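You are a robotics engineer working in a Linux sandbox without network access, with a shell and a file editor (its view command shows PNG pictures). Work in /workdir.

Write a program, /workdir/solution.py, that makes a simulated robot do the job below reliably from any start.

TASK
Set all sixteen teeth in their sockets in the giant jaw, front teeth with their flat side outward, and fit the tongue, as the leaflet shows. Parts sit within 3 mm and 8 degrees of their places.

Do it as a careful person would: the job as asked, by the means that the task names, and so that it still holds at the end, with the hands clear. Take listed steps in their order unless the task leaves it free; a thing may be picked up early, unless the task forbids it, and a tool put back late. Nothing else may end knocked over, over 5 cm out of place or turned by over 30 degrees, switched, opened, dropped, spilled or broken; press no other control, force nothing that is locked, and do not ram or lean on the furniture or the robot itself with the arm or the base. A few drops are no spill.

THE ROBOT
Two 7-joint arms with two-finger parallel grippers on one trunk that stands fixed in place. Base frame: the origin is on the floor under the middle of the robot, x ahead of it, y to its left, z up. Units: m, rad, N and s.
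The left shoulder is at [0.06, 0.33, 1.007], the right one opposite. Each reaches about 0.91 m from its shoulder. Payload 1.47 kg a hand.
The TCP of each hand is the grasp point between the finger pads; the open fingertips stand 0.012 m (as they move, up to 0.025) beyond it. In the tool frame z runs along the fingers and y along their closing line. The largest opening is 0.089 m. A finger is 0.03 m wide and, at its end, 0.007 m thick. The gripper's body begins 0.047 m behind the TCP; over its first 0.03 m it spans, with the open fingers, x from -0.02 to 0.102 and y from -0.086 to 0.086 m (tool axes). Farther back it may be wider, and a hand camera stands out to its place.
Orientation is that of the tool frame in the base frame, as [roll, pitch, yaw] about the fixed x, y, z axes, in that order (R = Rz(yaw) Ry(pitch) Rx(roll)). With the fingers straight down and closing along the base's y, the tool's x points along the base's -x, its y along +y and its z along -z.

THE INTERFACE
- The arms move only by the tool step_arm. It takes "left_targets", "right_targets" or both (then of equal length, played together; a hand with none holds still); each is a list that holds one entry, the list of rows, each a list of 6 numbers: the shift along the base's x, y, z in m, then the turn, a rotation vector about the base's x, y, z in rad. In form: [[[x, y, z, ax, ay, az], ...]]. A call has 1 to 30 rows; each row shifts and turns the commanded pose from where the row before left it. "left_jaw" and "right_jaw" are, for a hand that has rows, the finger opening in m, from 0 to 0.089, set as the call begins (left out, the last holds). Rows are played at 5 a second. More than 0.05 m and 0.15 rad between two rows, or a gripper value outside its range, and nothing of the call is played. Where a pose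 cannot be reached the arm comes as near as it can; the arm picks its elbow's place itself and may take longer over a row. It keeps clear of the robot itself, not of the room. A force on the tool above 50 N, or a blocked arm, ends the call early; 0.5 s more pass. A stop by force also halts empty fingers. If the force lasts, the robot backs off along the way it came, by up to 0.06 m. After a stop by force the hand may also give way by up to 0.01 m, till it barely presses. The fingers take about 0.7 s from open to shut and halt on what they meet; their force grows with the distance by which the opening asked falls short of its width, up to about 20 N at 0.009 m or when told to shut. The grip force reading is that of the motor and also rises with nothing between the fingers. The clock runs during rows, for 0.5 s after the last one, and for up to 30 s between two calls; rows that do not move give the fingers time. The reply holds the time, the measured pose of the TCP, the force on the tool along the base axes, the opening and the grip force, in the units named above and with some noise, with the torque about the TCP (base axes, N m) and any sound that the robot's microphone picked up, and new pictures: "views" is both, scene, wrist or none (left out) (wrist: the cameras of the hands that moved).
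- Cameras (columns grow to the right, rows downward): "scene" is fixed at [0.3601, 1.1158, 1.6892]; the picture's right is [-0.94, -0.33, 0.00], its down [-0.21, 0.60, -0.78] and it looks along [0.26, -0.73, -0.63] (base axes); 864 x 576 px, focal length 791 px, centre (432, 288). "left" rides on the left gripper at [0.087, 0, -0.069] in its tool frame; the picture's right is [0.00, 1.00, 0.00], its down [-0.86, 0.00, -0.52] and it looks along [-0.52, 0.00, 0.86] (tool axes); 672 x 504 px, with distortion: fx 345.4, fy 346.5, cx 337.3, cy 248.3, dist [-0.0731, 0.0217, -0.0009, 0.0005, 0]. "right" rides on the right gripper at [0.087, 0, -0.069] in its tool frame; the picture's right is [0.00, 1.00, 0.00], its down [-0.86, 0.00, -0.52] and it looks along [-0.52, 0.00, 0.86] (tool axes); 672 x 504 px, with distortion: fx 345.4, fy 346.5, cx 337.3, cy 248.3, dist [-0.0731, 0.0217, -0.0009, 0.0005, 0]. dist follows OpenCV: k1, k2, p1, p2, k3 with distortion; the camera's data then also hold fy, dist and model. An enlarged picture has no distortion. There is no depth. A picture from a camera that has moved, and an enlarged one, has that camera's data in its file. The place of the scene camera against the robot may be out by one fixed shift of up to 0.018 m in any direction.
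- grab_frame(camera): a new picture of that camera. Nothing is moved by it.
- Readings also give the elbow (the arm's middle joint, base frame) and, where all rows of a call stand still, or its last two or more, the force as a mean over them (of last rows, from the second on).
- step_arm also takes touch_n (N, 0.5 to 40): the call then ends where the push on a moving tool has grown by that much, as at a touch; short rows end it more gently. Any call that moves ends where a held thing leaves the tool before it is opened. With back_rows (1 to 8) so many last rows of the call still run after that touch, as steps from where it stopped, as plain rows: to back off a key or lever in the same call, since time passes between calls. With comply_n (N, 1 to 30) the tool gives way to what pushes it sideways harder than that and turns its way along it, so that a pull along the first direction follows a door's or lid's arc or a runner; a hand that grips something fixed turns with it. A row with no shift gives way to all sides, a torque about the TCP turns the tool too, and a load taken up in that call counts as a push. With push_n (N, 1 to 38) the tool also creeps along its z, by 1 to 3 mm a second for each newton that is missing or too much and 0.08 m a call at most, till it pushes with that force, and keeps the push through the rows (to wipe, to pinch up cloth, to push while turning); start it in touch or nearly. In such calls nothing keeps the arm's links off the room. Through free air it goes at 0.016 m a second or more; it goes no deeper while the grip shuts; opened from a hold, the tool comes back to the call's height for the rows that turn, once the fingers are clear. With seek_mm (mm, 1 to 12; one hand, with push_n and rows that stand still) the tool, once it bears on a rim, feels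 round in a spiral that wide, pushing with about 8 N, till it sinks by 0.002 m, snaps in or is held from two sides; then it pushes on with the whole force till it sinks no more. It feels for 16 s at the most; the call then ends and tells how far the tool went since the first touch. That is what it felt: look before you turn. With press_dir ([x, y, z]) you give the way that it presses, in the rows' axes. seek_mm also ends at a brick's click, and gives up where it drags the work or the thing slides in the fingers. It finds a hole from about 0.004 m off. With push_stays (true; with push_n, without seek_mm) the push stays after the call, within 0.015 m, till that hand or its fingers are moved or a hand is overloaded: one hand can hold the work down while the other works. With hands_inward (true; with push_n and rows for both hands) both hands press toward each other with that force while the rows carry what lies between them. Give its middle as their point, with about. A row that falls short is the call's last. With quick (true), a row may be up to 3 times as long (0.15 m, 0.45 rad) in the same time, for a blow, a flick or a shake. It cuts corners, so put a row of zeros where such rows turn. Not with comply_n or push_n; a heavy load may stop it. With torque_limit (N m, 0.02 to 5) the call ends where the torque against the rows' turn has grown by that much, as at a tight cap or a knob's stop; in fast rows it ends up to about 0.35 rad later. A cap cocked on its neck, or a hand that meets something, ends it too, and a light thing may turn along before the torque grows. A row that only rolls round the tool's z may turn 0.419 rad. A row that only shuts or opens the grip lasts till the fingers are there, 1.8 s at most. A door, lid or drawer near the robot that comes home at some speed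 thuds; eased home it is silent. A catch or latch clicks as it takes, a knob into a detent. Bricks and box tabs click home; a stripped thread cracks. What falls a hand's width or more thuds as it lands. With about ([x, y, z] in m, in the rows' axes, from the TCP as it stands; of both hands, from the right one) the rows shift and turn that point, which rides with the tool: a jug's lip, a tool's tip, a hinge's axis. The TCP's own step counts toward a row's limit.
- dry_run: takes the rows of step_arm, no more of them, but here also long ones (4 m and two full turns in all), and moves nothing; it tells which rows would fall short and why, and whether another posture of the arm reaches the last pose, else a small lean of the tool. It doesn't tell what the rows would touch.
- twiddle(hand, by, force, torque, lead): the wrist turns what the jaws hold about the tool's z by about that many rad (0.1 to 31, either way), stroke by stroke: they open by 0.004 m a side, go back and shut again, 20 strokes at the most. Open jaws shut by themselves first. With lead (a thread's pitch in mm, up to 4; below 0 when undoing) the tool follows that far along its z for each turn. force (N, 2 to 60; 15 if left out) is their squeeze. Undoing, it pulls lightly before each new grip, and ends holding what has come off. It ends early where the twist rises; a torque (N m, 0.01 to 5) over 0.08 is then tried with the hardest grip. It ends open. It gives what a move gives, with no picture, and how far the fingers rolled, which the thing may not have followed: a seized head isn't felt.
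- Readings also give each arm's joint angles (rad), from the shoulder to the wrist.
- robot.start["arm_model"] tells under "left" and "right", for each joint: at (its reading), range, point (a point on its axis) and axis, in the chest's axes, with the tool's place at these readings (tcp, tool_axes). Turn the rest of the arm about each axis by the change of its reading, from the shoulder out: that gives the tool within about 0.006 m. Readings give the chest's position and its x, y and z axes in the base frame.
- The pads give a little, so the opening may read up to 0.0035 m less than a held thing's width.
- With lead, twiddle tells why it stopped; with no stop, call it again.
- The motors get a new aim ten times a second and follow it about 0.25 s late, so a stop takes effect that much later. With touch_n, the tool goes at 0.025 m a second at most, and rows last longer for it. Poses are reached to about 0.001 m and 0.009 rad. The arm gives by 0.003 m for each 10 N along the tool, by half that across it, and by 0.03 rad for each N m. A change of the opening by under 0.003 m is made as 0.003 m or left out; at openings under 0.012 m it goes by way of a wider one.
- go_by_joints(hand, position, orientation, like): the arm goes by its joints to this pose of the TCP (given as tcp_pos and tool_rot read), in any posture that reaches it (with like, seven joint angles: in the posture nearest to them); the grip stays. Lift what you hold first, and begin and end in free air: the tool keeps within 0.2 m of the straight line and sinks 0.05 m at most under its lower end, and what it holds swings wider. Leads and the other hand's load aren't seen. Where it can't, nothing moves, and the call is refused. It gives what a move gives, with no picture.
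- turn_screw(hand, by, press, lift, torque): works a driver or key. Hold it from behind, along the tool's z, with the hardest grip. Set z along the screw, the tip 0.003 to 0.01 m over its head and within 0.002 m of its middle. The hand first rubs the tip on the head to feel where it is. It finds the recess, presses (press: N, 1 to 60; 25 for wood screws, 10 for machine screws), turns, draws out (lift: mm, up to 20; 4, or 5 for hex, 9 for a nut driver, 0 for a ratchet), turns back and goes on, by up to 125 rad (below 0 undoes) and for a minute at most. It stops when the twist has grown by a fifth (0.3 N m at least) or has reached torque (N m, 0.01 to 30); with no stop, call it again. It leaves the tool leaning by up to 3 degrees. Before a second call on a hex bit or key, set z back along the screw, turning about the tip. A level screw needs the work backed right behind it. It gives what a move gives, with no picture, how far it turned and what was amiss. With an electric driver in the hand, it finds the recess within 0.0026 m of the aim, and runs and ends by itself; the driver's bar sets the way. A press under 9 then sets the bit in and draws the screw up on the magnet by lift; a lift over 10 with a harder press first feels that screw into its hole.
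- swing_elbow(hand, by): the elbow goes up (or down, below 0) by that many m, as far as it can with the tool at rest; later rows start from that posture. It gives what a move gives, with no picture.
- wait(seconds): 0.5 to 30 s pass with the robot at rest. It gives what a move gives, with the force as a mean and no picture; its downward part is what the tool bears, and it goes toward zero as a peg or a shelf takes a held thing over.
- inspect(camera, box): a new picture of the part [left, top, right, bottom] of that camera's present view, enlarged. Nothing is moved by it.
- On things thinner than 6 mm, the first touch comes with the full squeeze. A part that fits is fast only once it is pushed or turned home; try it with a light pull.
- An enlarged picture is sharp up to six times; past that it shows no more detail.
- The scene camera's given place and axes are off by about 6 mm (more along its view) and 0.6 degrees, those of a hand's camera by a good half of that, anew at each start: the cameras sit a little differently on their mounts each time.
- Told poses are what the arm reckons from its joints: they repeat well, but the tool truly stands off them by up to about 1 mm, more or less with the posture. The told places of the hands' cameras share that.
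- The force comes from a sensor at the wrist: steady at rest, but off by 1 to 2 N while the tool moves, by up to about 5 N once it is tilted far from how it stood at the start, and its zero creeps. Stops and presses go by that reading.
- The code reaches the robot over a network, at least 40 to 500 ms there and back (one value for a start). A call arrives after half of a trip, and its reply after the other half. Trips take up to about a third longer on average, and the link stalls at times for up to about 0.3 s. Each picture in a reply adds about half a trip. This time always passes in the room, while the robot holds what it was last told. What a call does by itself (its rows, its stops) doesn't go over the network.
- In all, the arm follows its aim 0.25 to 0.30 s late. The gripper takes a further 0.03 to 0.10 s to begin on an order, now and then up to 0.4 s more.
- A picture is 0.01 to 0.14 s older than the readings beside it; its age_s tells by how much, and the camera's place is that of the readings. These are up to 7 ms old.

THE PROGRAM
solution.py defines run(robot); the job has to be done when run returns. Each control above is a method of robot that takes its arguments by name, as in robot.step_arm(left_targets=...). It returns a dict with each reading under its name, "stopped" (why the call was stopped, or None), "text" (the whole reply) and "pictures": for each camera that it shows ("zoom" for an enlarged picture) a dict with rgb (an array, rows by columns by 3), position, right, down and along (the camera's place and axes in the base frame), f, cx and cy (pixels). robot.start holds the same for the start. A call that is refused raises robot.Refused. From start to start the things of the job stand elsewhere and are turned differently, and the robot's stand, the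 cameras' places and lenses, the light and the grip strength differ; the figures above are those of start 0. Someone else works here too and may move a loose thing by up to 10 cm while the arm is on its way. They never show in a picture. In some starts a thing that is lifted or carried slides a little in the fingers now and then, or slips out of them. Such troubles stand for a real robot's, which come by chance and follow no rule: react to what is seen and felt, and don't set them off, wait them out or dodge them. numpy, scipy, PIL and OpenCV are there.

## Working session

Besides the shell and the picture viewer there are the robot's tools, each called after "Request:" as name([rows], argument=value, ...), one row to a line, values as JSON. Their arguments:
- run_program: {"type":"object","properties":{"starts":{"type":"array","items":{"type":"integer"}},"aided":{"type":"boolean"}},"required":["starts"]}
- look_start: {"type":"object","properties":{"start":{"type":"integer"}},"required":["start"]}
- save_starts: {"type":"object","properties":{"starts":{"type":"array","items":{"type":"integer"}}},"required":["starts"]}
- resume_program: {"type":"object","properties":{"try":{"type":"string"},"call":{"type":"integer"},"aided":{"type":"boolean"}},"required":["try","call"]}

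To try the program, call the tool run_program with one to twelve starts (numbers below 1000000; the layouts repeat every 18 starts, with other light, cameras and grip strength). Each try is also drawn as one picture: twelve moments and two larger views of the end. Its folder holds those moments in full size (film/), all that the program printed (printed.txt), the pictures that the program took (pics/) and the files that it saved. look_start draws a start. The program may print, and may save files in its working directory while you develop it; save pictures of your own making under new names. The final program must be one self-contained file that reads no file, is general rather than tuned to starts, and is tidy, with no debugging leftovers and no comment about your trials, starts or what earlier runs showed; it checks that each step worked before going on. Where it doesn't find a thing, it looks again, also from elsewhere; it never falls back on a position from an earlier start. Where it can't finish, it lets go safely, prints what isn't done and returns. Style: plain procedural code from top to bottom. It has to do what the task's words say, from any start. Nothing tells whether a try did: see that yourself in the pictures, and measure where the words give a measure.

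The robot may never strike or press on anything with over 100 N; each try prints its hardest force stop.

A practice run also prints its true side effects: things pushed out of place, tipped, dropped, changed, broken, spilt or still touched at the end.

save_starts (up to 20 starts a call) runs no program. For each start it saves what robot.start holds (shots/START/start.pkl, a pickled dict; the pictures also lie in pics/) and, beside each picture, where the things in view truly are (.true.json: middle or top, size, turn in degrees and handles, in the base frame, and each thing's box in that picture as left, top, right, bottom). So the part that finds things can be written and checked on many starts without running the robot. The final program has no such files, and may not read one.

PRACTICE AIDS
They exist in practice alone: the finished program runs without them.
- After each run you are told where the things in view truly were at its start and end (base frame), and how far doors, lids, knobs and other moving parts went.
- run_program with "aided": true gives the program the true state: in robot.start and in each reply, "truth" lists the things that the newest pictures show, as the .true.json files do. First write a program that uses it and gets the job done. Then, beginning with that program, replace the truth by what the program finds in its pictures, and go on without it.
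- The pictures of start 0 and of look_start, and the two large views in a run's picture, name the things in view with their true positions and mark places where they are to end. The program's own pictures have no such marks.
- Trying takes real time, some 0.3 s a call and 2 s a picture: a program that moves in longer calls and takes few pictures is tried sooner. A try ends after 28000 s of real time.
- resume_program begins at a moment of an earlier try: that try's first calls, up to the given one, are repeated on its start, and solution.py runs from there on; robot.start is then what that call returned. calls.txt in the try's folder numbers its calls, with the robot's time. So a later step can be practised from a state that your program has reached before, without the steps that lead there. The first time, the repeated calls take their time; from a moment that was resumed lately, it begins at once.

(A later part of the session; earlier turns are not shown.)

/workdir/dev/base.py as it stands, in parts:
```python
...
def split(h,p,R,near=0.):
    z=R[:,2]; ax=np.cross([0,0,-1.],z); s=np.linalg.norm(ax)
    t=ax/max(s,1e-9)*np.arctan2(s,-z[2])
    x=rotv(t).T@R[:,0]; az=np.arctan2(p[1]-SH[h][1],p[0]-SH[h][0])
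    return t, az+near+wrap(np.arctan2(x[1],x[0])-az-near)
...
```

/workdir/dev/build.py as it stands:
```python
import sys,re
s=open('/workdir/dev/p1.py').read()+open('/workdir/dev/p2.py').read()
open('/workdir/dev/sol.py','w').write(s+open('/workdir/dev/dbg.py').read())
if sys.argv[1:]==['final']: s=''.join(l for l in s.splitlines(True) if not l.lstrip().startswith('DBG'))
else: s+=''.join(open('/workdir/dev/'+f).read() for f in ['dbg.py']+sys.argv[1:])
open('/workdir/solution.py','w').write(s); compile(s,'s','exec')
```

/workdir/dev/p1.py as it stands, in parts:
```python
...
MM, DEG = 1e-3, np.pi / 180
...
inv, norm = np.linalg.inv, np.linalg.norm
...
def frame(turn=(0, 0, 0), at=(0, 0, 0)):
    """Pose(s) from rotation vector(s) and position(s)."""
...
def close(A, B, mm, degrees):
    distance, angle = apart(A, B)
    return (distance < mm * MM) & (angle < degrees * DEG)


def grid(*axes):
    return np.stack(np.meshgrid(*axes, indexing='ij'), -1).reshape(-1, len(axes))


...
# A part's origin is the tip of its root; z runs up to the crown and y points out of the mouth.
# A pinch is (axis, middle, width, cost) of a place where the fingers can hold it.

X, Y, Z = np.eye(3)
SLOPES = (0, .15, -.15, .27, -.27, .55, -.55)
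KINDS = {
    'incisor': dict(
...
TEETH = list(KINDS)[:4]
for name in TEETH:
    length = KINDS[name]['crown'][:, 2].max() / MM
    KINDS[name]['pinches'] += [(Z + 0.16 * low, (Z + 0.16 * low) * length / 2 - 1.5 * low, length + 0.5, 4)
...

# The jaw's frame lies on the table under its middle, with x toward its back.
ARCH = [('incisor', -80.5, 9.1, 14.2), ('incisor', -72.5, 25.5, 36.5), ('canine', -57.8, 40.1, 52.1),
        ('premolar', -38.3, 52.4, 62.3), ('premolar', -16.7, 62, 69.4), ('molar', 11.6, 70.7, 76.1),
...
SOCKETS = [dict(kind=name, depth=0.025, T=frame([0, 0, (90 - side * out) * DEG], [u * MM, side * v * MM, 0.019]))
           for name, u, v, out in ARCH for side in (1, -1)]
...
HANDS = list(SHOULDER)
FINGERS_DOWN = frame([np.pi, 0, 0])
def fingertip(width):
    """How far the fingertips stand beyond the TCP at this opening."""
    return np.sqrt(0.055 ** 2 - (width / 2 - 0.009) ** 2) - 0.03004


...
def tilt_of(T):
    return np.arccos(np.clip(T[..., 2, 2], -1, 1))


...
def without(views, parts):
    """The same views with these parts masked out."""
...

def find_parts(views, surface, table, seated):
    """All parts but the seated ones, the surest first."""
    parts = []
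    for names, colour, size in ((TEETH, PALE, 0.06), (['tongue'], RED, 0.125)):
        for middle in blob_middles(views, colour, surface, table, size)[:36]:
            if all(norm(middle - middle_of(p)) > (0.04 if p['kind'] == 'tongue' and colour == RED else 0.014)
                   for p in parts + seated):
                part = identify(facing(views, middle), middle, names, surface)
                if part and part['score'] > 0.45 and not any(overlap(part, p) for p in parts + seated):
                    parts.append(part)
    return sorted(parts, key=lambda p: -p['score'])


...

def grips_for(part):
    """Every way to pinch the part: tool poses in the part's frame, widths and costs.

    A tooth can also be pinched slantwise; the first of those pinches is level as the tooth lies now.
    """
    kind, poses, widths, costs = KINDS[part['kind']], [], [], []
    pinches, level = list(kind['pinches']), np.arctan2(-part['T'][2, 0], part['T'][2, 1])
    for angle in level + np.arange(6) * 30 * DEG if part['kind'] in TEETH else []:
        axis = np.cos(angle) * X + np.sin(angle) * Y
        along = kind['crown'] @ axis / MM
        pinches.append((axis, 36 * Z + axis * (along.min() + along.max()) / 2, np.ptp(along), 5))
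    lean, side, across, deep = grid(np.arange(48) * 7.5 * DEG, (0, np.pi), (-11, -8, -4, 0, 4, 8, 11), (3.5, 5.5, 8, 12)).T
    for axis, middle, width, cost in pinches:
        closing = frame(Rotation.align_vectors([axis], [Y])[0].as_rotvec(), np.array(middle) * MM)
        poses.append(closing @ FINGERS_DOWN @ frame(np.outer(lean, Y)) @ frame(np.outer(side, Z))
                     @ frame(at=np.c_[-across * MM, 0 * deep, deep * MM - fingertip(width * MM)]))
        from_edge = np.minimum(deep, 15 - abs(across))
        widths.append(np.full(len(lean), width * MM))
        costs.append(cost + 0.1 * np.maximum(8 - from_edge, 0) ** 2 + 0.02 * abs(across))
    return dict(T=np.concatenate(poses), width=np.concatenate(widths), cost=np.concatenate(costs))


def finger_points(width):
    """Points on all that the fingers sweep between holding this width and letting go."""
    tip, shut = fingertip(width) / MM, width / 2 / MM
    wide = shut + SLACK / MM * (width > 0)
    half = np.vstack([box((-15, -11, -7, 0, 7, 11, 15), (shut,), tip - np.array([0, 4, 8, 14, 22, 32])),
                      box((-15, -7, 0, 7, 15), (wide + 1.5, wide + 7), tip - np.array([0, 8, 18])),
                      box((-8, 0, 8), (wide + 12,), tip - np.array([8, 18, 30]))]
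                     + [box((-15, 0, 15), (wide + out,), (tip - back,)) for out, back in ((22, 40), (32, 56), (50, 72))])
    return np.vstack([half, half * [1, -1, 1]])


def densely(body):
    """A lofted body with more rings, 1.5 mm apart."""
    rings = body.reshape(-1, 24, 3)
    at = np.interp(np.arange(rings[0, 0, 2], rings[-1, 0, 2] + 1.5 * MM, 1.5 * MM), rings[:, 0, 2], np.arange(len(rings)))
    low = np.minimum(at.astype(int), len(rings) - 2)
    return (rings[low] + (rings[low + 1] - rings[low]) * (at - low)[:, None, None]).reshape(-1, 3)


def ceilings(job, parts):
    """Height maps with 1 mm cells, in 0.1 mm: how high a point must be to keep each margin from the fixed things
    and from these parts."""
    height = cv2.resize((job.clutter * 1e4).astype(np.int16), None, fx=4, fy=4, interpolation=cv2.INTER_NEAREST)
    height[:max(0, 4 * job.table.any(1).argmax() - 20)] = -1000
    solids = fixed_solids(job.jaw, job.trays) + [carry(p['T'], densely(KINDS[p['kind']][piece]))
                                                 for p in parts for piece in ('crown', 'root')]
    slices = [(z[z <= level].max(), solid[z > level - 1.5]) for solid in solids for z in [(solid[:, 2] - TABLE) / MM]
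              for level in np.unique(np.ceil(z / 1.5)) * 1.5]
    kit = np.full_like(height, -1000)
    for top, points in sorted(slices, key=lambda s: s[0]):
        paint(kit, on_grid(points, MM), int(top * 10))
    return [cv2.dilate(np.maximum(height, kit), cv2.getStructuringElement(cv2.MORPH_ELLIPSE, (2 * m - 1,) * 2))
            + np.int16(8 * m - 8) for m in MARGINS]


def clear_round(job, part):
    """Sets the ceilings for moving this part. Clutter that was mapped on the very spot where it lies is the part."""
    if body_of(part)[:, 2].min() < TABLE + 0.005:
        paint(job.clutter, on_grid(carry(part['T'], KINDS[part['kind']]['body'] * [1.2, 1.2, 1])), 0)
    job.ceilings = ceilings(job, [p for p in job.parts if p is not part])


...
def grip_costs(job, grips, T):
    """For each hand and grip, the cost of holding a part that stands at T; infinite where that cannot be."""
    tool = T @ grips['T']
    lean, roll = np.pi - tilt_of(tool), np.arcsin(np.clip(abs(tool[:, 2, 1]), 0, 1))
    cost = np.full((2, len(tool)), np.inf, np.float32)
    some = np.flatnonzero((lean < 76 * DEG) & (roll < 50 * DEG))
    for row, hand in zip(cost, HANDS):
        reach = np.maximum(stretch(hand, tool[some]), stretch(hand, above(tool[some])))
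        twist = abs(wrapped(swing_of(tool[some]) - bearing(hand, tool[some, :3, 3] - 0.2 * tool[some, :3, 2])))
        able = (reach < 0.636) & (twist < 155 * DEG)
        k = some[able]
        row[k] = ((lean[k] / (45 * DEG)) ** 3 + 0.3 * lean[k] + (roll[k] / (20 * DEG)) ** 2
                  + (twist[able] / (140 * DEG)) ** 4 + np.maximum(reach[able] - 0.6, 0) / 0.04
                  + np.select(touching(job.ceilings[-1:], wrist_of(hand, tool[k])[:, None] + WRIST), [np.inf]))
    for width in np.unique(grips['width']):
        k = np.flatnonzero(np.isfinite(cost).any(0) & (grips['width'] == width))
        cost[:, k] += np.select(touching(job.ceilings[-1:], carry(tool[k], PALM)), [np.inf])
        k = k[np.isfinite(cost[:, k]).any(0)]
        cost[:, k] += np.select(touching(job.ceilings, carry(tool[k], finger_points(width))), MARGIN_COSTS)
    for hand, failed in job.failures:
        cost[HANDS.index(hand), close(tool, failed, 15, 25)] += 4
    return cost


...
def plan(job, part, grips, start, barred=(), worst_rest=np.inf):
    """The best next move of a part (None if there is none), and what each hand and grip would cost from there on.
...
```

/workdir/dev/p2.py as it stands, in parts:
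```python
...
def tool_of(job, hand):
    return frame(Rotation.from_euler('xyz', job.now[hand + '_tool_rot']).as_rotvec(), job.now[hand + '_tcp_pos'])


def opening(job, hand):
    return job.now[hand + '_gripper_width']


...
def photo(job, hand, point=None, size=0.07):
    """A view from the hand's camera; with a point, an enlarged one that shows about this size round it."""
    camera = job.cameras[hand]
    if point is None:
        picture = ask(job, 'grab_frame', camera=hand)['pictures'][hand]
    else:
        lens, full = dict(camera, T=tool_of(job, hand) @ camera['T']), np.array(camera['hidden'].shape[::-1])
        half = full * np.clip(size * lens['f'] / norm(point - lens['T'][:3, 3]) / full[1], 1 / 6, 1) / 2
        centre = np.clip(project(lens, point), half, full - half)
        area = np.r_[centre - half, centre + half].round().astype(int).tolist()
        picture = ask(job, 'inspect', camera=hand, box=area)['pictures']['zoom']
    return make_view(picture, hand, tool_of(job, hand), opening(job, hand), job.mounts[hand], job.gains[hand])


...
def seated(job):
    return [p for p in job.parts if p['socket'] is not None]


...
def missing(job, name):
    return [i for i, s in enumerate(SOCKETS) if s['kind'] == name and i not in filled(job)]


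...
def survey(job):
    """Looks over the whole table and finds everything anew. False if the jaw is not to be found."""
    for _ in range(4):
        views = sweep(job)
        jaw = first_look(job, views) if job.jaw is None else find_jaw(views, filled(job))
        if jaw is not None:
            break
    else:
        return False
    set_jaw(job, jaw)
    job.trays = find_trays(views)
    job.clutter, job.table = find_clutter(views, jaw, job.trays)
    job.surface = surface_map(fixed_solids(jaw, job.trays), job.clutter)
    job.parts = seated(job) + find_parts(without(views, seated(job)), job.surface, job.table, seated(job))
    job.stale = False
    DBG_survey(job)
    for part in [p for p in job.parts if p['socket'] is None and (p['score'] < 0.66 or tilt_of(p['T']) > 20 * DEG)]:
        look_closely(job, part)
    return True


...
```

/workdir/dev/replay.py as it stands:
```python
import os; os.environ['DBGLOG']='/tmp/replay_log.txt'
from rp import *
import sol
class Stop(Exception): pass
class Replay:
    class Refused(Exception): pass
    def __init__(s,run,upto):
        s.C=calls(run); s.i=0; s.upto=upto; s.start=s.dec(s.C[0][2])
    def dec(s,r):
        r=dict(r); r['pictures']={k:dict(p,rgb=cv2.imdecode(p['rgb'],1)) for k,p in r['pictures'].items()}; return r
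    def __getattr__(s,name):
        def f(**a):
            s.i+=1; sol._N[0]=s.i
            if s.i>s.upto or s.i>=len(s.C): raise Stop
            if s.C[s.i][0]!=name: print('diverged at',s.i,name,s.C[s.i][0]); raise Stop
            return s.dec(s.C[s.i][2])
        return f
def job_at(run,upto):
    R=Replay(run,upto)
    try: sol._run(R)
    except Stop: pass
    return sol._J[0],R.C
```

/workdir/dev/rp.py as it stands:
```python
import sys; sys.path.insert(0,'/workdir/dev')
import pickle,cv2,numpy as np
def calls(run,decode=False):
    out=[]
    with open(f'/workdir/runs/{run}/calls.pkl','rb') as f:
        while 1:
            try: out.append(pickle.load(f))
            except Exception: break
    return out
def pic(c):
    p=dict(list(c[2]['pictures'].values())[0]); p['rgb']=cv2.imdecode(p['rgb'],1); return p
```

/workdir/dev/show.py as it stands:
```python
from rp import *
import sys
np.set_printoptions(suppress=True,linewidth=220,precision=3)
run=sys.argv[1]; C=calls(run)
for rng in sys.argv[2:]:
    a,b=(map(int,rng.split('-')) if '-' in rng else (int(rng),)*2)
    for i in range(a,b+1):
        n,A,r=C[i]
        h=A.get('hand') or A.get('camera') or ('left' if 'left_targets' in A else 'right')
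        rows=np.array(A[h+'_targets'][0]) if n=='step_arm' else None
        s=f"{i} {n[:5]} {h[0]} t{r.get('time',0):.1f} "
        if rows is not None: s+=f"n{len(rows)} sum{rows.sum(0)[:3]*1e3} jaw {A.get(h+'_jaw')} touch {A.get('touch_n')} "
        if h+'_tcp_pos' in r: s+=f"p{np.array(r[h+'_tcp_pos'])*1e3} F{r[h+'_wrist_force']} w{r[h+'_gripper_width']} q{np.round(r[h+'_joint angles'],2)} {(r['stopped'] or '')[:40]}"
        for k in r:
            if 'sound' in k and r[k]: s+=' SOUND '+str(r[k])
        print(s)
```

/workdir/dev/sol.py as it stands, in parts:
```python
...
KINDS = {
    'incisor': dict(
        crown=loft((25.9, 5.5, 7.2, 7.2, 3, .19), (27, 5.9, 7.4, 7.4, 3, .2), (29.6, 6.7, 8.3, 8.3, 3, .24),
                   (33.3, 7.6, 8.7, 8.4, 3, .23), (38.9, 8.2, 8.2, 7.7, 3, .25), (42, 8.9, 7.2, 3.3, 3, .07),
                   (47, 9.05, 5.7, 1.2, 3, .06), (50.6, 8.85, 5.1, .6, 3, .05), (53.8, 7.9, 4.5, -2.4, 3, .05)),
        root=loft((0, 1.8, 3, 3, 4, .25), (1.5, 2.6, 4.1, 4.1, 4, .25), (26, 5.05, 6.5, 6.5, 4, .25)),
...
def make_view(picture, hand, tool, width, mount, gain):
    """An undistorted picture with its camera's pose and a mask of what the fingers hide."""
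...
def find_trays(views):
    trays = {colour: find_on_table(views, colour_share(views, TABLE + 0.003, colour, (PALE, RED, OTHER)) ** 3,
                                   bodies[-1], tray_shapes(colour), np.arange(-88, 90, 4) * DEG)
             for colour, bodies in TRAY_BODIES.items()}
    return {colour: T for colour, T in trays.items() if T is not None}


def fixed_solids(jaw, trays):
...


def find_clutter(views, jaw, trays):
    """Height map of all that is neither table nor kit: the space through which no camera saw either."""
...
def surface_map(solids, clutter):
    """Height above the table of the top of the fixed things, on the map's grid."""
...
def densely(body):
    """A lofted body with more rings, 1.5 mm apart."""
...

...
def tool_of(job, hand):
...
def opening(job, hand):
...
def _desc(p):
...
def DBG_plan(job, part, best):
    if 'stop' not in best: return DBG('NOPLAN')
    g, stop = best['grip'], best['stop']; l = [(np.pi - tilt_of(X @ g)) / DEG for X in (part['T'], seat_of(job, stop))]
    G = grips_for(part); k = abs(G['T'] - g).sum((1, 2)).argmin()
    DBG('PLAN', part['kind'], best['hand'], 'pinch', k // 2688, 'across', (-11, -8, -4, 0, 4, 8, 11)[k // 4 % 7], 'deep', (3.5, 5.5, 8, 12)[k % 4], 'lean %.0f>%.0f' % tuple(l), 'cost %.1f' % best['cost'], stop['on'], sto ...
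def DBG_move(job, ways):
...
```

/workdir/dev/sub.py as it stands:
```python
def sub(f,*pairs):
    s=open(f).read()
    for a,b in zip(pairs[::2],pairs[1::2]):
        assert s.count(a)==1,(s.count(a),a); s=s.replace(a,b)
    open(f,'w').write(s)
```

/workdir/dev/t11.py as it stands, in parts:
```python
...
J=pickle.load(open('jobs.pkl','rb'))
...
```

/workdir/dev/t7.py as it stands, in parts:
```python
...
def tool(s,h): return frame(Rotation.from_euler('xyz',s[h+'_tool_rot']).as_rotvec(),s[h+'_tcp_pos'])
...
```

```bash
cd /workdir; f(){ grep -v -E "push option| sits | seat | lowered| stopped stopped| pre " runs/$1/log.txt | awk -v a=$2 -v b=$3 '$1>=a && $1<=b' | sed -E 's/trays.*\)\]//; s/ +/ /g; s/\| true.*//' | cut -c1-130; }; f 020_start54 940 1060; echo; f 020_start54 1180 1500 | grep -E "ton|SURVEY|PLAN|PUSH" | head -14; echo; f 020_start51 600 800 | head -14; cd dev; python show.py 020_start54 956-963 | cut -c1-200
```

```text
 940 1228 SURVEY jaw [723.5 123.8 740. ] -2.6 t74 m59
 948 1242 look mol [884.1 498.6 10.4] tilt 176 yaw 69 sc 0.79/0.73 moved 0.5 8 
 955 1247 look mol [883.7 498.9 10.8] tilt 178 yaw 70 sc 0.80/0.74 moved 0.6 4 
 955 1247 PLAN molar left pinch 9 across -8 deep 5.5 lean 38>38 cost 31.8 table None lift 1.0
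 960 1272 gripped 32.8 of 33.7 [0.1, 0.2, 0.9]
 962 1275 LOST
 995 1302 SURVEY jaw [723.7 123.8 740. ] -2.7 m88 t76
1003 1316 look mol [879.7 560.1 15.3] tilt 72 yaw 98 sc 0.73/0.67 moved 1.4 7 
1010 1322 look mol [880.2 560.6 14. ] tilt 76 yaw 86 sc 0.84/0.76 moved 1.4 7 
1010 1322 NOPLAN
1010 1322 PUSH left [883.7 529.5 767.6] [-12.9 15.3 0. ] lean 60
1048 1375 SURVEY jaw [723.8 123.8 740. ] -2.6 m80 t73
1056 1389 look mol [876.2 574.3 14.4] tilt 78 yaw 89 sc 0.85/0.77 moved 0.6 2 

1220 1602 SURVEY jaw [723.7 123.9 740. ] -2.6 i80 m72 t66
1243 1637 look ton [770.1 264.1 22.7] tilt 67 yaw -177 sc 0.62/0.58 moved 0.8 2 
1250 1644 look ton [770. 264.5 23. ] tilt 68 yaw -177 sc 0.66/0.60 moved 0.6 1 
1257 1650 look ton [770.3 265.1 22.2] tilt 71 yaw -177 sc 0.74/0.67 moved 1.0 3 
1257 1650 NOPLAN
1257 1650 PUSH left [829.6 275.3 772.4] [-20. 0. 0.] lean 30
1295 1695 SURVEY jaw [723.8 123.4 740. ] -2.6 m79 t65
1310 1717 look ton [749.9 264.3 21.6] tilt 70 yaw -178 sc 0.49/0.47 moved 1.5 3 
1317 1723 look ton [749.8 264.3 21.8] tilt 69 yaw -178 sc 0.61/0.57 moved 1.3 2 
1324 1731 look ton [749.9 264.5 22.7] tilt 72 yaw -178 sc 0.62/0.58 moved 0.9 3 
1331 1737 look ton [749.7 264.2 22.9] tilt 71 yaw -178 sc 0.58/0.54 moved 1.1 2 
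1331 1737 NOPLAN
1363 1767 SURVEY jaw [723.7 123.7 740. ] -2.6 m80 t62
1378 1787 look ton [750.2 264.3 22.6] tilt 69 yaw -178 sc 0.78/0.70 moved 0.4 2 

 600 947 look ton [786.3 284.2 35.9] tilt 0 yaw -88 sc 0.79/0.75 moved 0.7 0 
 600 947 PLAN tongue left pinch 2 across -4 deep 8 lean 18>18 cost 3.3 jaw 16 lift 1.0
 605 958 gripped 47.2 of 47.0 [-0.2, -0.9, -0.7]
 607 964 DROP at [774.1 92.6 890. ] w 47
 609 968 LOST
 637 1001 SHORT left 2.3 mm 0.1 deg [782.2 206.1 966.5] lean 31 stretch 556 [ 0.2 0.6 -0.1 1.5 0.1 0.6 -0.1]
 642 1004 SURVEY jaw [740.6 30.6 740.1] 0.1 t76
 650 1020 look ton [876.6 20.6 18.5] tilt 164 yaw 175 sc 0.84/0.80 moved 0.8 1 
 657 1027 look ton [876.7 20.6 18.5] tilt 164 yaw 176 sc 0.80/0.77 moved 0.1 0 
 657 1027 NOPLAN
 689 1066 SURVEY jaw [740.6 30.4 740.1] 0.1 t77
 697 1082 look ton [876.6 20.7 18.8] tilt 164 yaw 176 sc 0.76/0.74 moved 0.8 1 
 704 1090 look ton [876.7 20.6 18.6] tilt 164 yaw 176 sc 0.82/0.79 moved 0.3 0 
 704 1090 NOPLAN
956 go_by l t1264.5 p[879.2 496.4 900.1] F[0.2, 0.1, -0.7] w0.0148 q[-0.25  1.03  0.08  0.96 -0.01  0.49 -0.14] 
957 step_ l t1265.7 n3 sum[ -0.743   0.079 -68.343] jaw 0.04171464487826945 touch None p[877.5 495.8 832. ] F[0.4, 0.1, -0.6] w0.0415 q[-0.25  1.13  0.08  0.97 -0.01  0.38 -0.14] 
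958 inspe l t0.0 
959 step_ l t1269.8 n17 sum[  0.873   1.832 -61.041] jaw None touch 3 p[878.4 497.9 771. ] F[0.4, 0.2, -0.5] w0.042 q[-0.25  1.27  0.08  0.9  -0.02  0.3  -0.15] 
960 step_ l t1272.2 n4 sum[0. 0. 0.] jaw 0.0 touch None p[878.5 498.  771.1] F[0.1, 0.2, 0.9] w0.0328 q[-0.25  1.27  0.08  0.9  -0.02  0.3  -0.15] 
961 step_ l t1273.7 n4 sum[ 0.  0. 30.] jaw None touch None p[878.7 498.  800.3] F[0.2, 0.1, -1.0] w0.0328 q[-0.25  1.2   0.08  0.94 -0.01  0.34 -0.15] 
962 step_ l t1275.1 n26 sum[-306.64  -650.914   32.089] jaw None touch None p[878.9 498.3 890.4] F[0.3, -0.1, -0.3] w0.0 q[-0.25  1.04  0.07  0.96 -0.01  0.47 -0.14] stopped in row 4 (left hand): the 
963 go_by r t1277.4 p[ 569.6 -525.8  960. ] F[-1.0, 0.5, -0.1] w0.0151 q[-0.37 -0.03  0.    2.48 -0.01 -0.05  0.01] 
```

```bash
cd /workdir; python - <<'E'
import cv2,numpy as np
ims=[cv2.imread(f'runs/020_start{s}/film.png')[600:1000,20:620] for s in (54,49,50,51)]
cv2.imwrite('v/a.png',np.vstack([np.hstack(ims[:2]),np.hstack(ims[2:])]))
E
```

```text
(no output)
```

View /workdir/v/a.png

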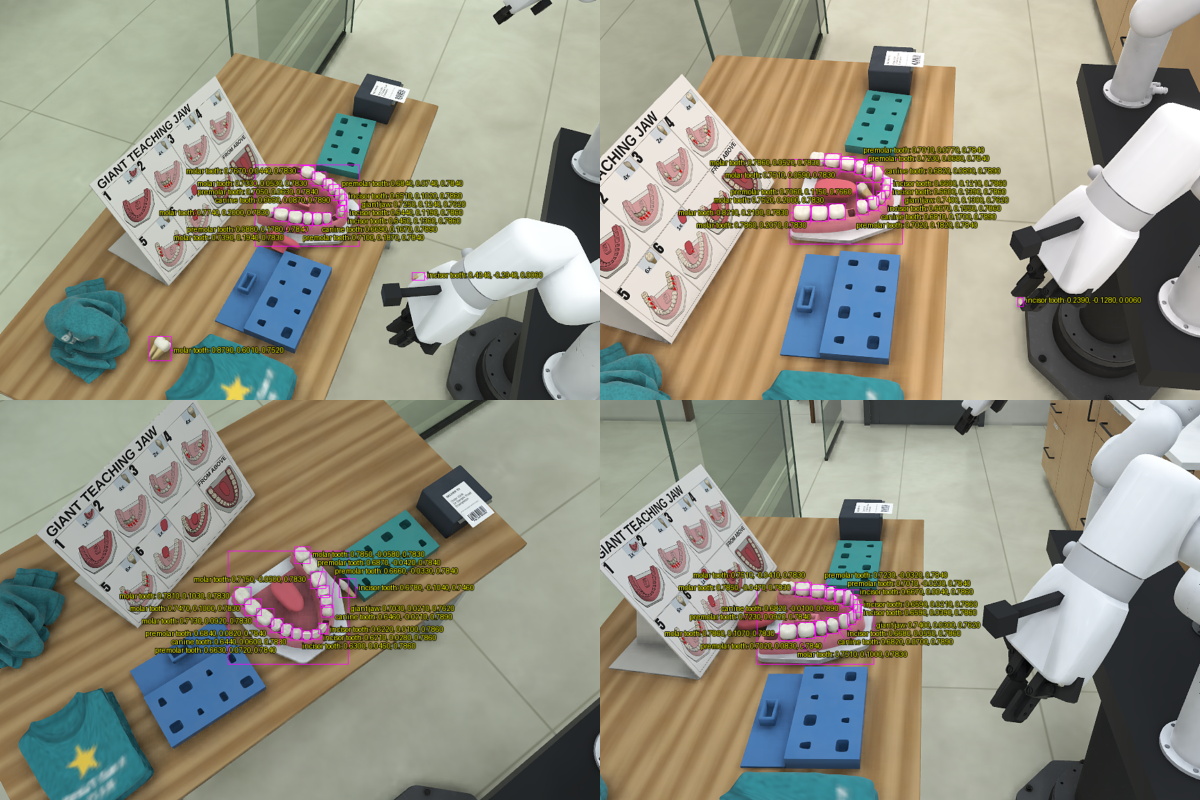

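```bash
cd /workdir/dev; python - <<'E'
import glob,re
from rp import *
np.set_printoptions(suppress=True,precision=0)
n=0
for d in sorted(glob.glob('/workdir/runs/01[349]*')+glob.glob('/workdir/runs/020*')):
    run=d.split('/')[-1]; L=open(d+'/log.txt').read().splitlines(); n+=sum(' gripped ' in l for l in L)
    for i,l in enumerate(L):
        if ' LOST' in l and not any(' DROP ' in m for m in L[i-3:i]):
            p=[m for m in L[:i] if ' PLAN ' in m or ' plan ' in m][-1]; g=[m for m in L[:i] if ' gripped ' in m][-1]
            C=calls(run); a=int(g.split()[0]); b=int(l.split()[0]); h='left' if ' left ' in p else 'right'
            print(run,re.sub(' +',' ',p)[:90],'|',g.split()[3:6])
            print('    ',[(round(C[k][2]['time']-C[a][2]['time'],1),np.round(np.array(C[k][2][h+'_tcp_pos'])*1e3).astype(int).tolist(),C[k][2][h+'_gripper_width']) for k in range(a,b+1) if C[k][0]!='inspect' and C[k][0]!='grab_frame'])
print(n)
E
f(){ grep -v -E "push option| sits | seat | lowered| stopped stopped| pre .*moved" ../runs/$1/log.txt | awk -v a=$2 -v b=$3 '$1>=a && $1<=b' | sed -E 's/trays.*\)\]//; s/ +/ /g; s/\| true.*//' | cut -c1-130; }; echo; f 020_start50 125 3000 | grep -E "PLAN inc|NOPLAN|PUSH|FAIL|SET|TROUB" | head -24;  echo; f 020_start49 612 3000 | grep -E "PLAN (inc|pre)|NOPLAN|PUSH|FAIL|SET|TROUB|LOST" | head -24
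```

```text
014_start21  306 436 PLAN premolar left pinch 0 across -4 deep 8 lean 7>7 jaw 8 lift 1.0 | ['24.8', 'of', '25.6']
     [(0.0, [705, 356, 798], 0.0248), (1.4, [705, 356, 828], 0.0248), (4.5, [722, 263, 890], 0.0)]
014_start22  223 340 PLAN canine left pinch 1 across -11 deep 5.5 lean 15>15 jaw 4 lift 1.0 | ['21.9', 'of', '22.0']
     [(0.0, [771, 510, 800], 0.0219), (1.5, [770, 510, 830], 0.0157), (2.0, [770, 510, 831], 0.0)]
014_start22  285 419 PLAN canine left pinch 2 across -11 deep 5.5 lean 35>47 table None lift 1.0 | ['21.9', 'of', '21.8']
     [(0.0, [834, 511, 771], 0.0219), (1.6, [832, 511, 800], 0.0219), (3.5, [826, 503, 890], 0.0)]
020_start52  245 344 PLAN incisor right pinch 7 across 4 deep 3.5 lean 16>67 cost 20.1 5 None lift 5.0 | ['17.3', 'of', '17.9']
     [(0.0, [616, -15, 769], 0.0173), (1.5, [616, -15, 800], 0.0173), (7.5, [626, -181, 850], 0.0173), (9.1, [624, -181, 824], 0.0173), (11.3, [624, -181, 801], 0.0173), (12.6, [625, -180, 824], 0.0173), (13.5, [624, -177, 824], 0.0173), (15.6, [624, -177, 804], 0.0173), (17.0, [623, -177, 824], 0.0173), (17.9, [626, -184, 823], 0.0173), (20.4, [626, -184, 798], 0.0173), (21.6, [626, -184, 824], 0.0173), (22.5, [622, -173, 824], 0.0173), (24.6, [623, -173, 804], 0.0173), (25.9, [622, -172, 824], 0.0173), (27.0, [628, -188, 825], 0.0173), (29.1, [628, -188, 803], 0.0173), (30.4, [627, -189, 824], 0.0173), (31.3, [626, -180, 823], 0.0173), (33.5, [628, -180, 803], 0.0173), (34.8, [627, -180, 824], 0.0173), (35.6, [623, -181, 824], 0.0173), (37.8, [622, -181, 803], 0.0173), (39.0, [622, -181, 824], 0.0173), (55.5, [581, -416, 890], 0.0173), (62.1, [581, -416, 783], 0.0168), (63.8, [581, -417, 782], 0.0255), (65.3, [581, -416, 823], 0.0255)]
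020_start54  955 1247 PLAN molar left pinch 9 across -8 deep 5.5 lean 38>38 cost 31.8 table None lift  | ['32.8', 'of', '33.7']
     [(0.0, [878, 498, 771], 0.0328), (1.5, [879, 498, 800], 0.0328), (2.9, [879, 498, 890], 0.0)]
460

 168 248 PLAN incisor right pinch 2 across 0 deep 8 lean 8>8 cost 2.9 jaw 0 lift 1.0
 191 290 PLAN incisor left pinch 1 across -8 deep 8 lean 15>15 cost 1.2 jaw 2 lift 1.0
 374 555 NOPLAN
 421 628 NOPLAN
 468 701 NOPLAN
 525 808 FAIL at [0.7 0.2 0.8]
 538 830 FAIL at [0.7 0.2 0.8]
 551 851 FAIL at [0.7 0.2 0.8]
 564 873 FAIL at [0.7 0.2 0.8]
 577 894 FAIL at [0.7 0.2 0.8]
 590 915 FAIL at [0.7 0.2 0.8]
 603 936 FAIL at [0.7 0.2 0.8]
 616 958 FAIL at [0.7 0.2 0.8]
 630 982 FAIL at [0.7 0.2 0.8]
 644 1009 FAIL at [0.7 0.2 0.8]
 657 1030 FAIL at [0.7 0.2 0.8]
 972 1526 NOPLAN
1044 1703 NOPLAN
1114 1824 NOPLAN
1184 1937 NOPLAN
1388 2256 FAIL at [0.6 0.2 0.8]
1585 2539 FAIL at [0.6 0.2 0.8]
1692 2674 NOPLAN
1692 2674 PUSH right [530.3 205.8 770.4] [ 17.5 -30.3 0. ] lean 15

 614 809 LOST
 671 872 PLAN incisor left pinch 7 across -11 deep 8 lean 76>7 cost 13.3 jaw 1 lift 4.0
 850 1082 PLAN premolar left pinch 0 across -4 deep 8 lean 0>0 cost 0.3 jaw 6 lift 1.0
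 873 1114 PLAN premolar right pinch 1 across -4 deep 8 lean 30>30 cost 2.6 jaw 7 lift 1.0
 895 1147 PLAN premolar right pinch 1 across 8 deep 5.5 lean 12>68 cost 7.8 jaw 9 lift 8.0
 926 1192 NOPLAN
 987 1264 NOPLAN
1048 1334 NOPLAN
1048 1334 PUSH left [725.4 152. 789.5] [ -6.8 -18.8 0. ] lean 15
1101 1408 NOPLAN
1274 1678 LOST
1329 1733 NOPLAN
1329 1733 PUSH left [837.6 442.2 772.4] [ 3.5 -19.7 0. ] lean 30
1403 1819 NOPLAN
1403 1819 PUSH left [868.7 324.7 772.6] [-25.7 70.5 0. ] lean 30
1694 2156 NOPLAN
1741 2212 NOPLAN
1788 2272 NOPLAN
1916 2417 NOPLAN
1963 2474 NOPLAN
2010 2529 NOPLAN
```

```bash
cd /workdir/dev; f(){ grep -v -E "push option| sits | seat | lowered" ../runs/$1/log.txt | awk -v a=$2 -v b=$3 '$1>=a && $1<=b' | sed -E 's/trays.*\)\]//; s/ +/ /g; s/\| true.*//' | cut -c1-130; }; f 020_start50 360 376; f 020_start50 505 540; python show.py 020_start50 520-526 | cut -c1-220; grep -c . ../runs/020_start50/log.txt;  f 020_start50 1692 2700 | grep -E "PLAN|PUSH|FAIL|SET|TROUB|LOST" | head -20; python - <<'E'
from sol import *
np.set_printoptions(suppress=True,precision=1)
for n in KINDS:
    c=densely(KINDS[n]['crown'])*1e3
    for nm,ax in (('Y',Y),('X',X),('30',np.array([.866,.5,0])),('60',np.array([.5,.866,0])),('Z+x',(Z+.16*X)/1.013),('Z+y',(Z+.16*Y)/1.013),('Z-y',(Z-.16*Y)/1.013)):
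        b=c if nm[0]!='Z' else np.vstack([c,KINDS[n]['root']*1e3])
        a=b@ax; P=[]
        for s in (1,-1):
            w=np.exp((s*a-(s*a).max())/0.25); P.append(w@b/w.sum())
        print(n[:3],nm,P[0],P[1],'%.1f'%np.ptp(a),end=' | ' if nm in('Y','30','Z+x','Z+y') else '\n')
E
```

```text
 366 542 look inc [695.4 -74.5 29. ] tilt 82 yaw -142 sc 0.42/0.44 moved 0.4 18 
 374 555 look can [737.6 270.8 16.9] tilt 79 yaw 102 sc 0.94/0.78 moved 0.3 0 
 374 555 NOPLAN
 507 778 grip [-0.2 0.4 0.2] [-0.2 -0. -0. ] 0.70 
 521 799 look pre [685.9 197.2 41.8] tilt 0 yaw 178 sc 0.95/0.89 moved 0.4 0 
 521 799 PLAN premolar left pinch 0 across -4 deep 8 lean 7>7 cost 0.7 jaw 8 lift 1.0
 524 805 pre pre [685.1 196.7 42.2] tilt 0 yaw 178 sc 1.02/0.98 moved 1.1 0 
 525 808 stopped stopped in row 12 (left hand): the force on the tool changed by as much as was asked; the commanded pose now lies
 525 808 FAIL at [0.7 0.2 0.8]
 534 820 look pre [685.9 197.1 42.4] tilt 1 yaw 178 sc 0.93/0.89 moved 0.7 2 
 534 820 PLAN premolar left pinch 0 across -4 deep 8 lean 9>7 cost 0.8 jaw 8 lift 1.0
 537 826 pre pre [685.8 197.3 42.2] tilt 1 yaw 178 sc 1.02/0.99 moved 0.3 1 
 538 830 stopped stopped in row 12 (left hand): the force on the tool changed by as much as was asked; the commanded pose now lies
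 538 830 FAIL at [0.7 0.2 0.8]
520 step_ l t798.6 n6 sum[  61.237 -149.728    0.336] jaw None touch None p[584.4  81.9 907.9] F[0.0, 1.1, 0.1] w0.0144 q[ 0.02  0.2   0.34  2.29 -0.65 -0.01  0.54] 
521 inspe l t0.0 
522 go_by l t803.3 p[685.9 195.3 899.8] F[0.2, -0.1, 0.4] w0.0144 q[ 0.12  0.63  0.07  1.36  0.09  1.14 -1.47] 
523 step_ l t804.8 n3 sum[ -0.053   0.162 -62.509] jaw 0.033600000000000005 touch None p[685.6 196.  837.5] F[0.4, 0.1, 0.4] w0.0336 q[ 0.11  0.7   0.08  1.44  0.09  0.99 -1.49] 
524 inspe l t0.0 
525 step_ l t808.5 n12 sum[ -0.311  -0.455 -40.163] jaw None touch 3 p[685.7 195.  806.6] F[0.1, 0.1, 0.6] w0.0336 q[ 0.1   0.74  0.09  1.46  0.1   0.92 -1.5 ] stopped in row 12 (left hand): the force
526 step_ l t809.6 n2 sum[-0.142  0.006 40.   ] jaw None touch None p[685.2 195.  846.6] F[0.4, -0.1, -0.1] w0.0336 q[ 0.1   0.68  0.09  1.44  0.1   1.   -1.49] 
544
1692 2674 NOPLAN
1692 2674 PUSH right [530.3 205.8 770.4] [ 17.5 -30.3 0. ] lean 15
1790 2818 NOPLAN
1790 2818 PUSH left [560.8 211.5 766.3] [ 12. -32.9 0. ] lean 0
1873 2933 PLAN tongue left pinch 6 across -4 deep 3.5 lean 29>29 cost 14.0 jaw 16 lift 8.0
1879 2946 FAIL at [0.6 0.1 0.8]
1915 2999 NOPLAN
1923 3023 PLAN incisor left pinch 7 across -11 deep 3.5 lean 44>37 cost 18.5 4 None lift 5.0
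1948 3079 PLAN incisor left pinch 1 across -8 deep 8 lean 5>0 cost 1.4 jaw 1 lift 1.0
1971 3115 NOPLAN
2049 3227 NOPLAN
2134 3354 NOPLAN
2142 3380 PLAN canine left pinch 5 across -11 deep 3.5 lean 45>45 cost 30.4 table None lift 1.0
2163 3429 PLAN canine right pinch 7 across -8 deep 8 lean 65>15 cost 16.9 5 None lift 1.0
2184 3479 PLAN canine right pinch 1 across 4 deep 8 lean 8>7 cost 2.6 jaw 4 lift 4.0
2207 3517 PLAN molar left pinch 6 across -8 deep 5.5 lean 10>8 cost 21.7 table None lift 1.0
2228 3569 PLAN molar right pinch 2 across 4 deep 5.5 lean 26>52 cost 10.5 5 None lift 5.0
2249 3608 PLAN molar right pinch 1 across -8 deep 8 lean 30>30 cost 1.6 jaw 15 lift 1.0
2272 3647 PLAN tongue left pinch 6 across -11 deep 3.5 lean 57>52 cost 20.7 table None lift 1.0
2356 3777 NOPLAN
inc Y [ 0.   8.4 33.8] [-0.  -8.1 32.5] 17.1 | inc X [ 8.9  3.  45.1] [-8.9  3.  45.1] 18.1
inc 30 [ 8.2  5.3 40.1] [-6.3 -4.2 37. ] 17.9 | inc 60 [ 6.4  7.3 35.7] [-3.6 -7.4 33.5] 18.2
inc Z+x [ 7.2  3.5 53.8] [-1.1  0.2  0. ] 54.7 | inc Z+y [-0.   3.8 53.8] [-0.  -2.3  0. ] 54.3 | inc Z-y [-0.   3.  53.8] [0.  2.3 0. ] 53.2
can Y [ 0.  11.1 36.7] [ -0.  -10.9  34.7] 22.5 | can X [10.7  3.  42.1] [-10.7   3.   42.1] 21.9
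can 30 [ 9.8  7.1 40.5] [-8.6 -5.6 39.9] 22.8 | can 60 [ 7.1  9.7 38.4] [-4.7 -9.8 36.2] 23.2
can Z+x [ 1.1  4.4 58.8] [-2.   0.5  0. ] 58.8 | can Z+y [ 0.   5.1 58.8] [-0.  -3.6  0. ] 59.7 | can Z-y [-0.   3.6 58.8] [0.  3.6 0. ] 58.3
pre Y [ 0.  12.6 36. ] [ -0.  -12.6  36. ] 25.6 | pre X [10.8  0.  37.8] [-10.8   0.   37.8] 22.2
pre 30 [ 9.2  8.2 37.5] [-9.2 -8.2 37.5] 24.4 | pre 60 [ 6.1 11.3 36.6] [ -6.1 -11.3  36.6] 26.1
pre Z+x [ 0.   0.  49.6] [-2.  0.  0.] 49.4 | pre Z+y [ 0.   8.2 49.6] [-0.  -4.2  0. ] 51.1 | pre Z-y [-0.  -8.2 49.6] [0.  4.2 0. ] 51.1
mol Y [ 0.  14.6 35.4] [ -0.  -14.6  35.4] 29.6 | mol X [16.6  0.  37.3] [-16.6   0.   37.3] 33.7
mol 30 [15.1  9.6 36.9] [-15.1  -9.6  36.9] 36.1 | mol 60 [11.8 12.7 36.1] [-11.8 -12.7  36.1] 34.1
mol Z+x [10.3  0.  47.3] [-8.  0.  0.] 49.9 | mol Z+y [ 0.   9.3 47.3] [-0.  -4.7  0. ] 49.2 | mol Z-y [-0.  -9.3 47.3] [0.  4.7 0. ] 49.2
ton Y [ 0.  45.7 28.8] [ -0.  -45.7  28.8] 91.8 | ton X [ 23.7 -13.4  29.3] [-23.7 -13.4  29.3] 47.8
ton 30 [16.6 36.1 29.1] [-19.7 -35.9  29.1] 67.8 | ton 60 [ 8.9 44.1 28.9] [-12.8 -42.9  28.9] 86.5
ton Z+x [10.6 -3.2 39.1] [-6.1  0.   0. ] 41.5 | ton Z+y [ 0.  33.6 38. ] [ -0.  -16.4   0. ] 45.6 | ton Z-y [ -0.  -33.6  38. ] [ 0.  16.4  0. ] 45.6
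```

```bash
cd /workdir/dev; cp p1.py p1_v3.py; cp p2.py p2_v3.py; cp sol.py sol_v3.py; python - <<'E'
from sub import sub
import re
s=open('p1.py').read()
s=re.sub(r",\n        pinches=\[.*\]\),\n",r"),\n",s)
s=s.replace("SLOPES = (0, .15, -.15, .27, -.27, .55, -.55)\n","")
s=s.replace("# A pinch is (axis, middle, width, cost) of a place where the fingers can hold it.\n","# The rim is that of its socket; a part with two ends fits either way round.\n")
a=s.index("for name in TEETH:\n    length"); b=s.index("\n# The jaw's frame"); s=s[:a]+s[b:]
a=s.index("def densely(body)"); b=s.index("def ceilings("); dens=s[a:b]; s=s[:a]+s[b:]
a=s.index("def grips_for(part)"); b=s.index("def finger_points(")
s=s[:a]+dens+'''def pinches(part):
    """The lines along which the fingers can close on a part, in its own frame, each with a cost.

    A tooth is best held across its crown, else end to end or slantwise; the first slant is level as it lies now.
    """
    if part['kind'] == 'tongue':
        return [(X + slope * Z, 4 * abs(slope)) for slope in (0, .15, -.15, .3, -.3, .6, -.6)]
    slants = np.arctan2(-part['T'][2, 0], part['T'][2, 1]) + np.arange(6) * 30 * DEG
    return ([(Y, 0), (X, 0.8)] + [(Z + 0.16 * low, 4) for low in (X, -X, Y, -Y)]
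            + [(np.cos(angle) * X + np.sin(angle) * Y, 5) for angle in slants])


def grips_for(part):
    """Every way to hold the part: tool poses in the part's frame, widths and costs.

    The inset is how far the points of contact lie inside the pads' edges; near an edge the part gets squeezed out.
    """
    kind, poses, widths, costs = KINDS[part['kind']], [], [], []
    body = np.vstack([densely(kind['crown']), kind['root']])
    lean, side, across, inset = grid(np.arange(48) * 7.5 * DEG, (0, np.pi), (-1, -.5, 0, .5, 1), (3, 4.5, 6, 8, 12)).T
    for axis, cost in pinches(part):
        along = body @ axis / norm(axis)
        nearness = np.exp(np.array([along - along.max(), along.min() - along]) / (0.25 * MM))
        a, b = nearness @ body / nearness.sum(1)[:, None]
        T = (frame(Rotation.align_vectors([axis], [Y])[0].as_rotvec(), (a + b) / 2) @ FINGERS_DOWN
             @ frame(np.outer(lean, Y)) @ frame(np.outer(side, Z)))
        skew = abs((a - b) / 2 @ T[:, :3, :3])
        aside = across * np.maximum((15 - np.minimum(inset, 8)) * MM - skew[:, 0], 0)
        poses.append(T @ frame(at=np.c_[aside, 0 * aside, inset * MM + skew[:, 2] - fingertip(np.ptp(along))]))
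        widths.append(np.full(len(lean), np.ptp(along)))
        costs.append(cost + 0.2 * np.maximum(8 - inset, 0) ** 2 + 0.15 * abs(across))
    return dict(T=np.concatenate(poses), width=np.concatenate(widths), cost=np.concatenate(costs))


'''+s[b:]
open('p1.py','w').write(s)
sub('p1.py',
"""        cost[HANDS.index(hand), close(tool, failed, 15, 25)] += 4
""","""        cost[HANDS.index(hand), close(tool, failed, 15, 25)] += 3
        cost[:, close(tool, failed, 25, 181) & (abs(tool[:, :3, 1] @ failed[:3, 1]) > 0.93)] += 2
""")
sub('dbg.py',"""k // 2688, 'across', (-11, -8, -4, 0, 4, 8, 11)[k // 4 % 7], 'deep', (3.5, 5.5, 8, 12)[k % 4]""","""k // 2400, 'across', (-1, -.5, 0, .5, 1)[k // 5 % 5], 'inset', (3, 4.5, 6, 8, 12)[k % 5]""")
sub('p2.py',
"""    job.parts = seated(job) + find_parts(without(views, seated(job)), job.surface, job.table, seated(job))
""","""    job.parts = seated(job)
    for _ in range(2):    # a second search, with all known parts masked, finds those that lie up against others
        if sum(p['score'] > 0.6 for p in job.parts) < len(SOCKETS):
            job.parts += find_parts(without(views, job.parts), job.surface, job.table, job.parts)
""")
sub('p1.py','def find_parts(views, surface, table, seated):\n    """All parts but the seated ones, the surest first."""','def find_parts(views, surface, table, known):\n    """All parts but the known ones, the surest first."""',
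"for p in parts + seated):\n                part","for p in parts + known):\n                part","for p in parts + seated):\n                    parts","for p in parts + known):\n                    parts")
E
python build.py; sed -n '/^KINDS/,/^TEETH/p' p1.py | grep -n "rim=" ; cat > t13.py <<'E'
# plans for every part of the surveyed jobs, in order
from t11 import *
import collections
for r in sys.argv[1:]:
    job=copy.deepcopy(J[r]); print(r)
    for name in KINDS:
        for p in sorted([p for p in job.parts if p['kind']==name and p['score']>.6],key=lambda p:(tilt_of(p['T'])>20*DEG,p['T'][0,3])):
            clear_round(job,p); grips=grips_for(p); best,onward=plan(job,p,grips,grip_costs(job,grips,p['T'])+grips['cost']); DBG_plan(job,p,best)
            i=best['stop'].get('socket') if 'stop' in best else None
            if i is None and missing(job,name): i=missing(job,name)[0]
            if i is not None: p.update(socket=i,T=job.jaw@SOCKETS[i]['T'])
E
python t13.py 014_start18 014_start22
```

```text
7:        rim=ring(0, 5.3, 6.64, 6.64, 5, .26), ends=1),
13:        rim=ring(0, 6.96, 9, 9, 5, .23), ends=1),
19:        rim=ring(0, 7.2, 10.16, 10.16, 4.7, 0), ends=2),
25:        rim=ring(0, 13.7, 10.75, 10.75, 4.8, 0), ends=2),
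30:        rim=ring(0, 7.74, 18.23, 18.23, 12, 0), ends=1),
014_start18
    PLAN incisor left pinch 0 across 0 inset 8 lean 0>0 cost 0.8 jaw 0 lift 4.0
    PLAN incisor right pinch 0 across 1 inset 4.5 lean 23>23 cost 4.2 jaw 2 lift 1.0
    PLAN incisor left pinch 0 across 1 inset 8 lean 38>37 cost 5.2 jaw 1 lift 8.0
    PLAN incisor left pinch 0 across 1 inset 8 lean 0>0 cost 1.2 jaw 3 lift 4.0
    PLAN canine right pinch 0 across 1 inset 8 lean 30>30 cost 2.1 jaw 4 lift 4.0
    PLAN canine left pinch 0 across 0.5 inset 8 lean 0>0 cost 0.7 jaw 5 lift 1.0
    PLAN premolar left pinch 0 across 0.5 inset 8 lean 0>0 cost 0.3 jaw 6 lift 1.0
    PLAN premolar left pinch 0 across 1 inset 8 lean 23>23 cost 1.6 jaw 7 lift 4.0
    PLAN premolar left pinch 0 across 1 inset 8 lean 0>0 cost 0.6 jaw 8 lift 1.0
    PLAN premolar right pinch 0 across 1 inset 8 lean 45>45 cost 5.0 jaw 9 lift 4.0
    PLAN molar left pinch 0 across 0.5 inset 8 lean 7>8 cost 0.7 jaw 10 lift 1.0
    PLAN molar left pinch 0 across 1 inset 8 lean 30>30 cost 2.5 jaw 11 lift 4.0
    PLAN molar left pinch 0 across 0.5 inset 8 lean 15>15 cost 1.0 jaw 12 lift 4.0
    PLAN molar right pinch 0 across 1 inset 8 lean 37>38 cost 4.1 jaw 13 lift 4.0
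    PLAN molar right pinch 1 across 0 inset 8 lean 15>15 cost 7.6 5 None lift 1.0
    PLAN molar left pinch 10 across 1 inset 4.5 lean 37>38 cost 35.0 table None lift 1.0
    PLAN tongue left pinch 2 across 0 inset 8 lean 18>18 cost 1.9 jaw 16 lift 1.0
014_start22
    PLAN incisor left pinch 1 across 0 inset 8 lean 22>23 cost 1.4 jaw 0 lift 1.0
    PLAN incisor left pinch 0 across 1 inset 8 lean 0>0 cost 1.1 jaw 2 lift 4.0
    PLAN incisor left pinch 0 across 1 inset 6 lean 45>45 cost 7.8 jaw 1 lift 4.0
    NOPLAN
    PLAN canine left pinch 0 across 1 inset 8 lean 31>30 cost 2.7 jaw 5 lift 4.0
    PLAN canine left pinch 0 across 1 inset 4.5 lean 15>15 cost 5.8 jaw 4 lift 4.0
    PLAN premolar left pinch 0 across 0.5 inset 8 lean 0>0 cost 0.1 jaw 6 lift 1.0
    PLAN premolar left pinch 0 across 0 inset 8 lean 8>8 cost 0.6 jaw 7 lift 1.0
    PLAN premolar left pinch 0 across 1 inset 8 lean 0>0 cost 0.7 jaw 8 lift 1.0
    PLAN premolar left pinch 0 across 1 inset 8 lean 30>30 cost 2.9 jaw 9 lift 4.0
    PLAN molar left pinch 0 across 0.5 inset 8 lean 8>8 cost 0.7 jaw 10 lift 1.0
    PLAN molar left pinch 0 across 0.5 inset 8 lean 15>15 cost 1.0 jaw 11 lift 4.0
    PLAN molar left pinch 0 across 1 inset 8 lean 22>23 cost 1.2 jaw 12 lift 4.0
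    PLAN molar left pinch 0 across 1 inset 8 lean 22>23 cost 1.4 jaw 13 lift 4.0
    PLAN molar left pinch 0 across 1 inset 8 lean 45>45 cost 4.4 jaw 14 lift 4.0
    PLAN molar right pinch 0 across 0 inset 8 lean 15>15 cost 6.7 5 None lift 1.0
    PLAN tongue left pinch 2 across 0 inset 8 lean 18>18 cost 2.0 jaw 16 lift 1.0
```

```bash
cd /workdir/dev; cat > t14.py <<'E'
# redo the surveys of a run offline and compare with the truth
from replay import *
from sol import *
import sys,re
def sweep_at(job,C,n):
    V=[]; now={}
    for i in range(n+1):
        now.update(C[i][2])
        if i>n-30 and C[i][0]=='grab_frame':
            h=C[i][1]['camera']; job.now=now; V.append(make_view(pic(C[i]),h,tool_of(job,h),opening(job,h),job.mounts[h],job.gains[h]))
    return V[-20:]
def truth_at(C,n):
    for i in range(n,0,-1):
        t=C[i][2].get('truth')
        if t and len(t)>=14: return t
if __name__=='__main__':
  for a in sys.argv[1:]:
    run,ns=a.split(':'); job,C=job_at(run,61); L=open(f'../runs/{run}/log.txt').read().splitlines()
    for n in map(int,ns.split(',')):
        n=max(int(l.split()[0]) for l in L if ' SURVEY ' in l and int(l.split()[0])<=n)
        V=sweep_at(job,C,n); job.trays=find_trays(V); job.clutter,job.table=find_clutter(V,job.jaw,job.trays); S=surface_map(fixed_solids(job.jaw,job.trays),job.clutter); P=[]
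        for k in range(2):
            new=find_parts(without(V,P),S,job.table,P); P+=new
            print(run,n,'pass',k,len(new),[sol._desc(p) for p in new if k or tilt_of(p['T'])>20*DEG or p['score']<.6])
E
python t14.py 020_start50:510,2600 020_start49:2000 020_start51:642 2>&1 | cut -c1-420
```

```text
020_start50 453 pass 0 13 ['inc [736.8 267.9  15.8] tilt 81 yaw 178 sc 0.59/0.50']
020_start50 453 pass 1 1 ['inc [666.5 204.3  30.6] tilt 82 yaw -0 sc 0.89/0.76']
020_start50 2576 pass 0 3 ['inc [ 691.5 -101.8    7.1] tilt 82 yaw -85 sc 0.70/0.60']
020_start50 2576 pass 1 0 []
020_start49 1995 pass 0 6 ['pre [715.7 106.7  29.8] tilt 75 yaw -131 sc 0.51/0.51']
020_start49 1995 pass 1 4 ['mol [786.5 207.   56.5] tilt 0 yaw 98 sc 0.77/0.71', 'pre [723.2  67.5  57.6] tilt 0 yaw -110 sc 0.75/0.66', 'mol [751.6  59.2  56.5] tilt 0 yaw -104 sc 0.70/0.62', 'can [681.6 169.9  62.3] tilt 0 yaw 132 sc 0.68/0.59']
020_start51 642 pass 0 5 ['ton [876.9  21.2  18.9] tilt 163 yaw 176 sc 0.76/0.73']
020_start51 642 pass 1 3 ['inc [659.8  39.8  60.1] tilt 0 yaw 169 sc 0.86/0.77', 'inc [667.5   4.8  60.4] tilt 0 yaw -144 sc 0.83/0.76', 'inc [668.   55.9  60.3] tilt 1 yaw 142 sc 0.81/0.73']
```

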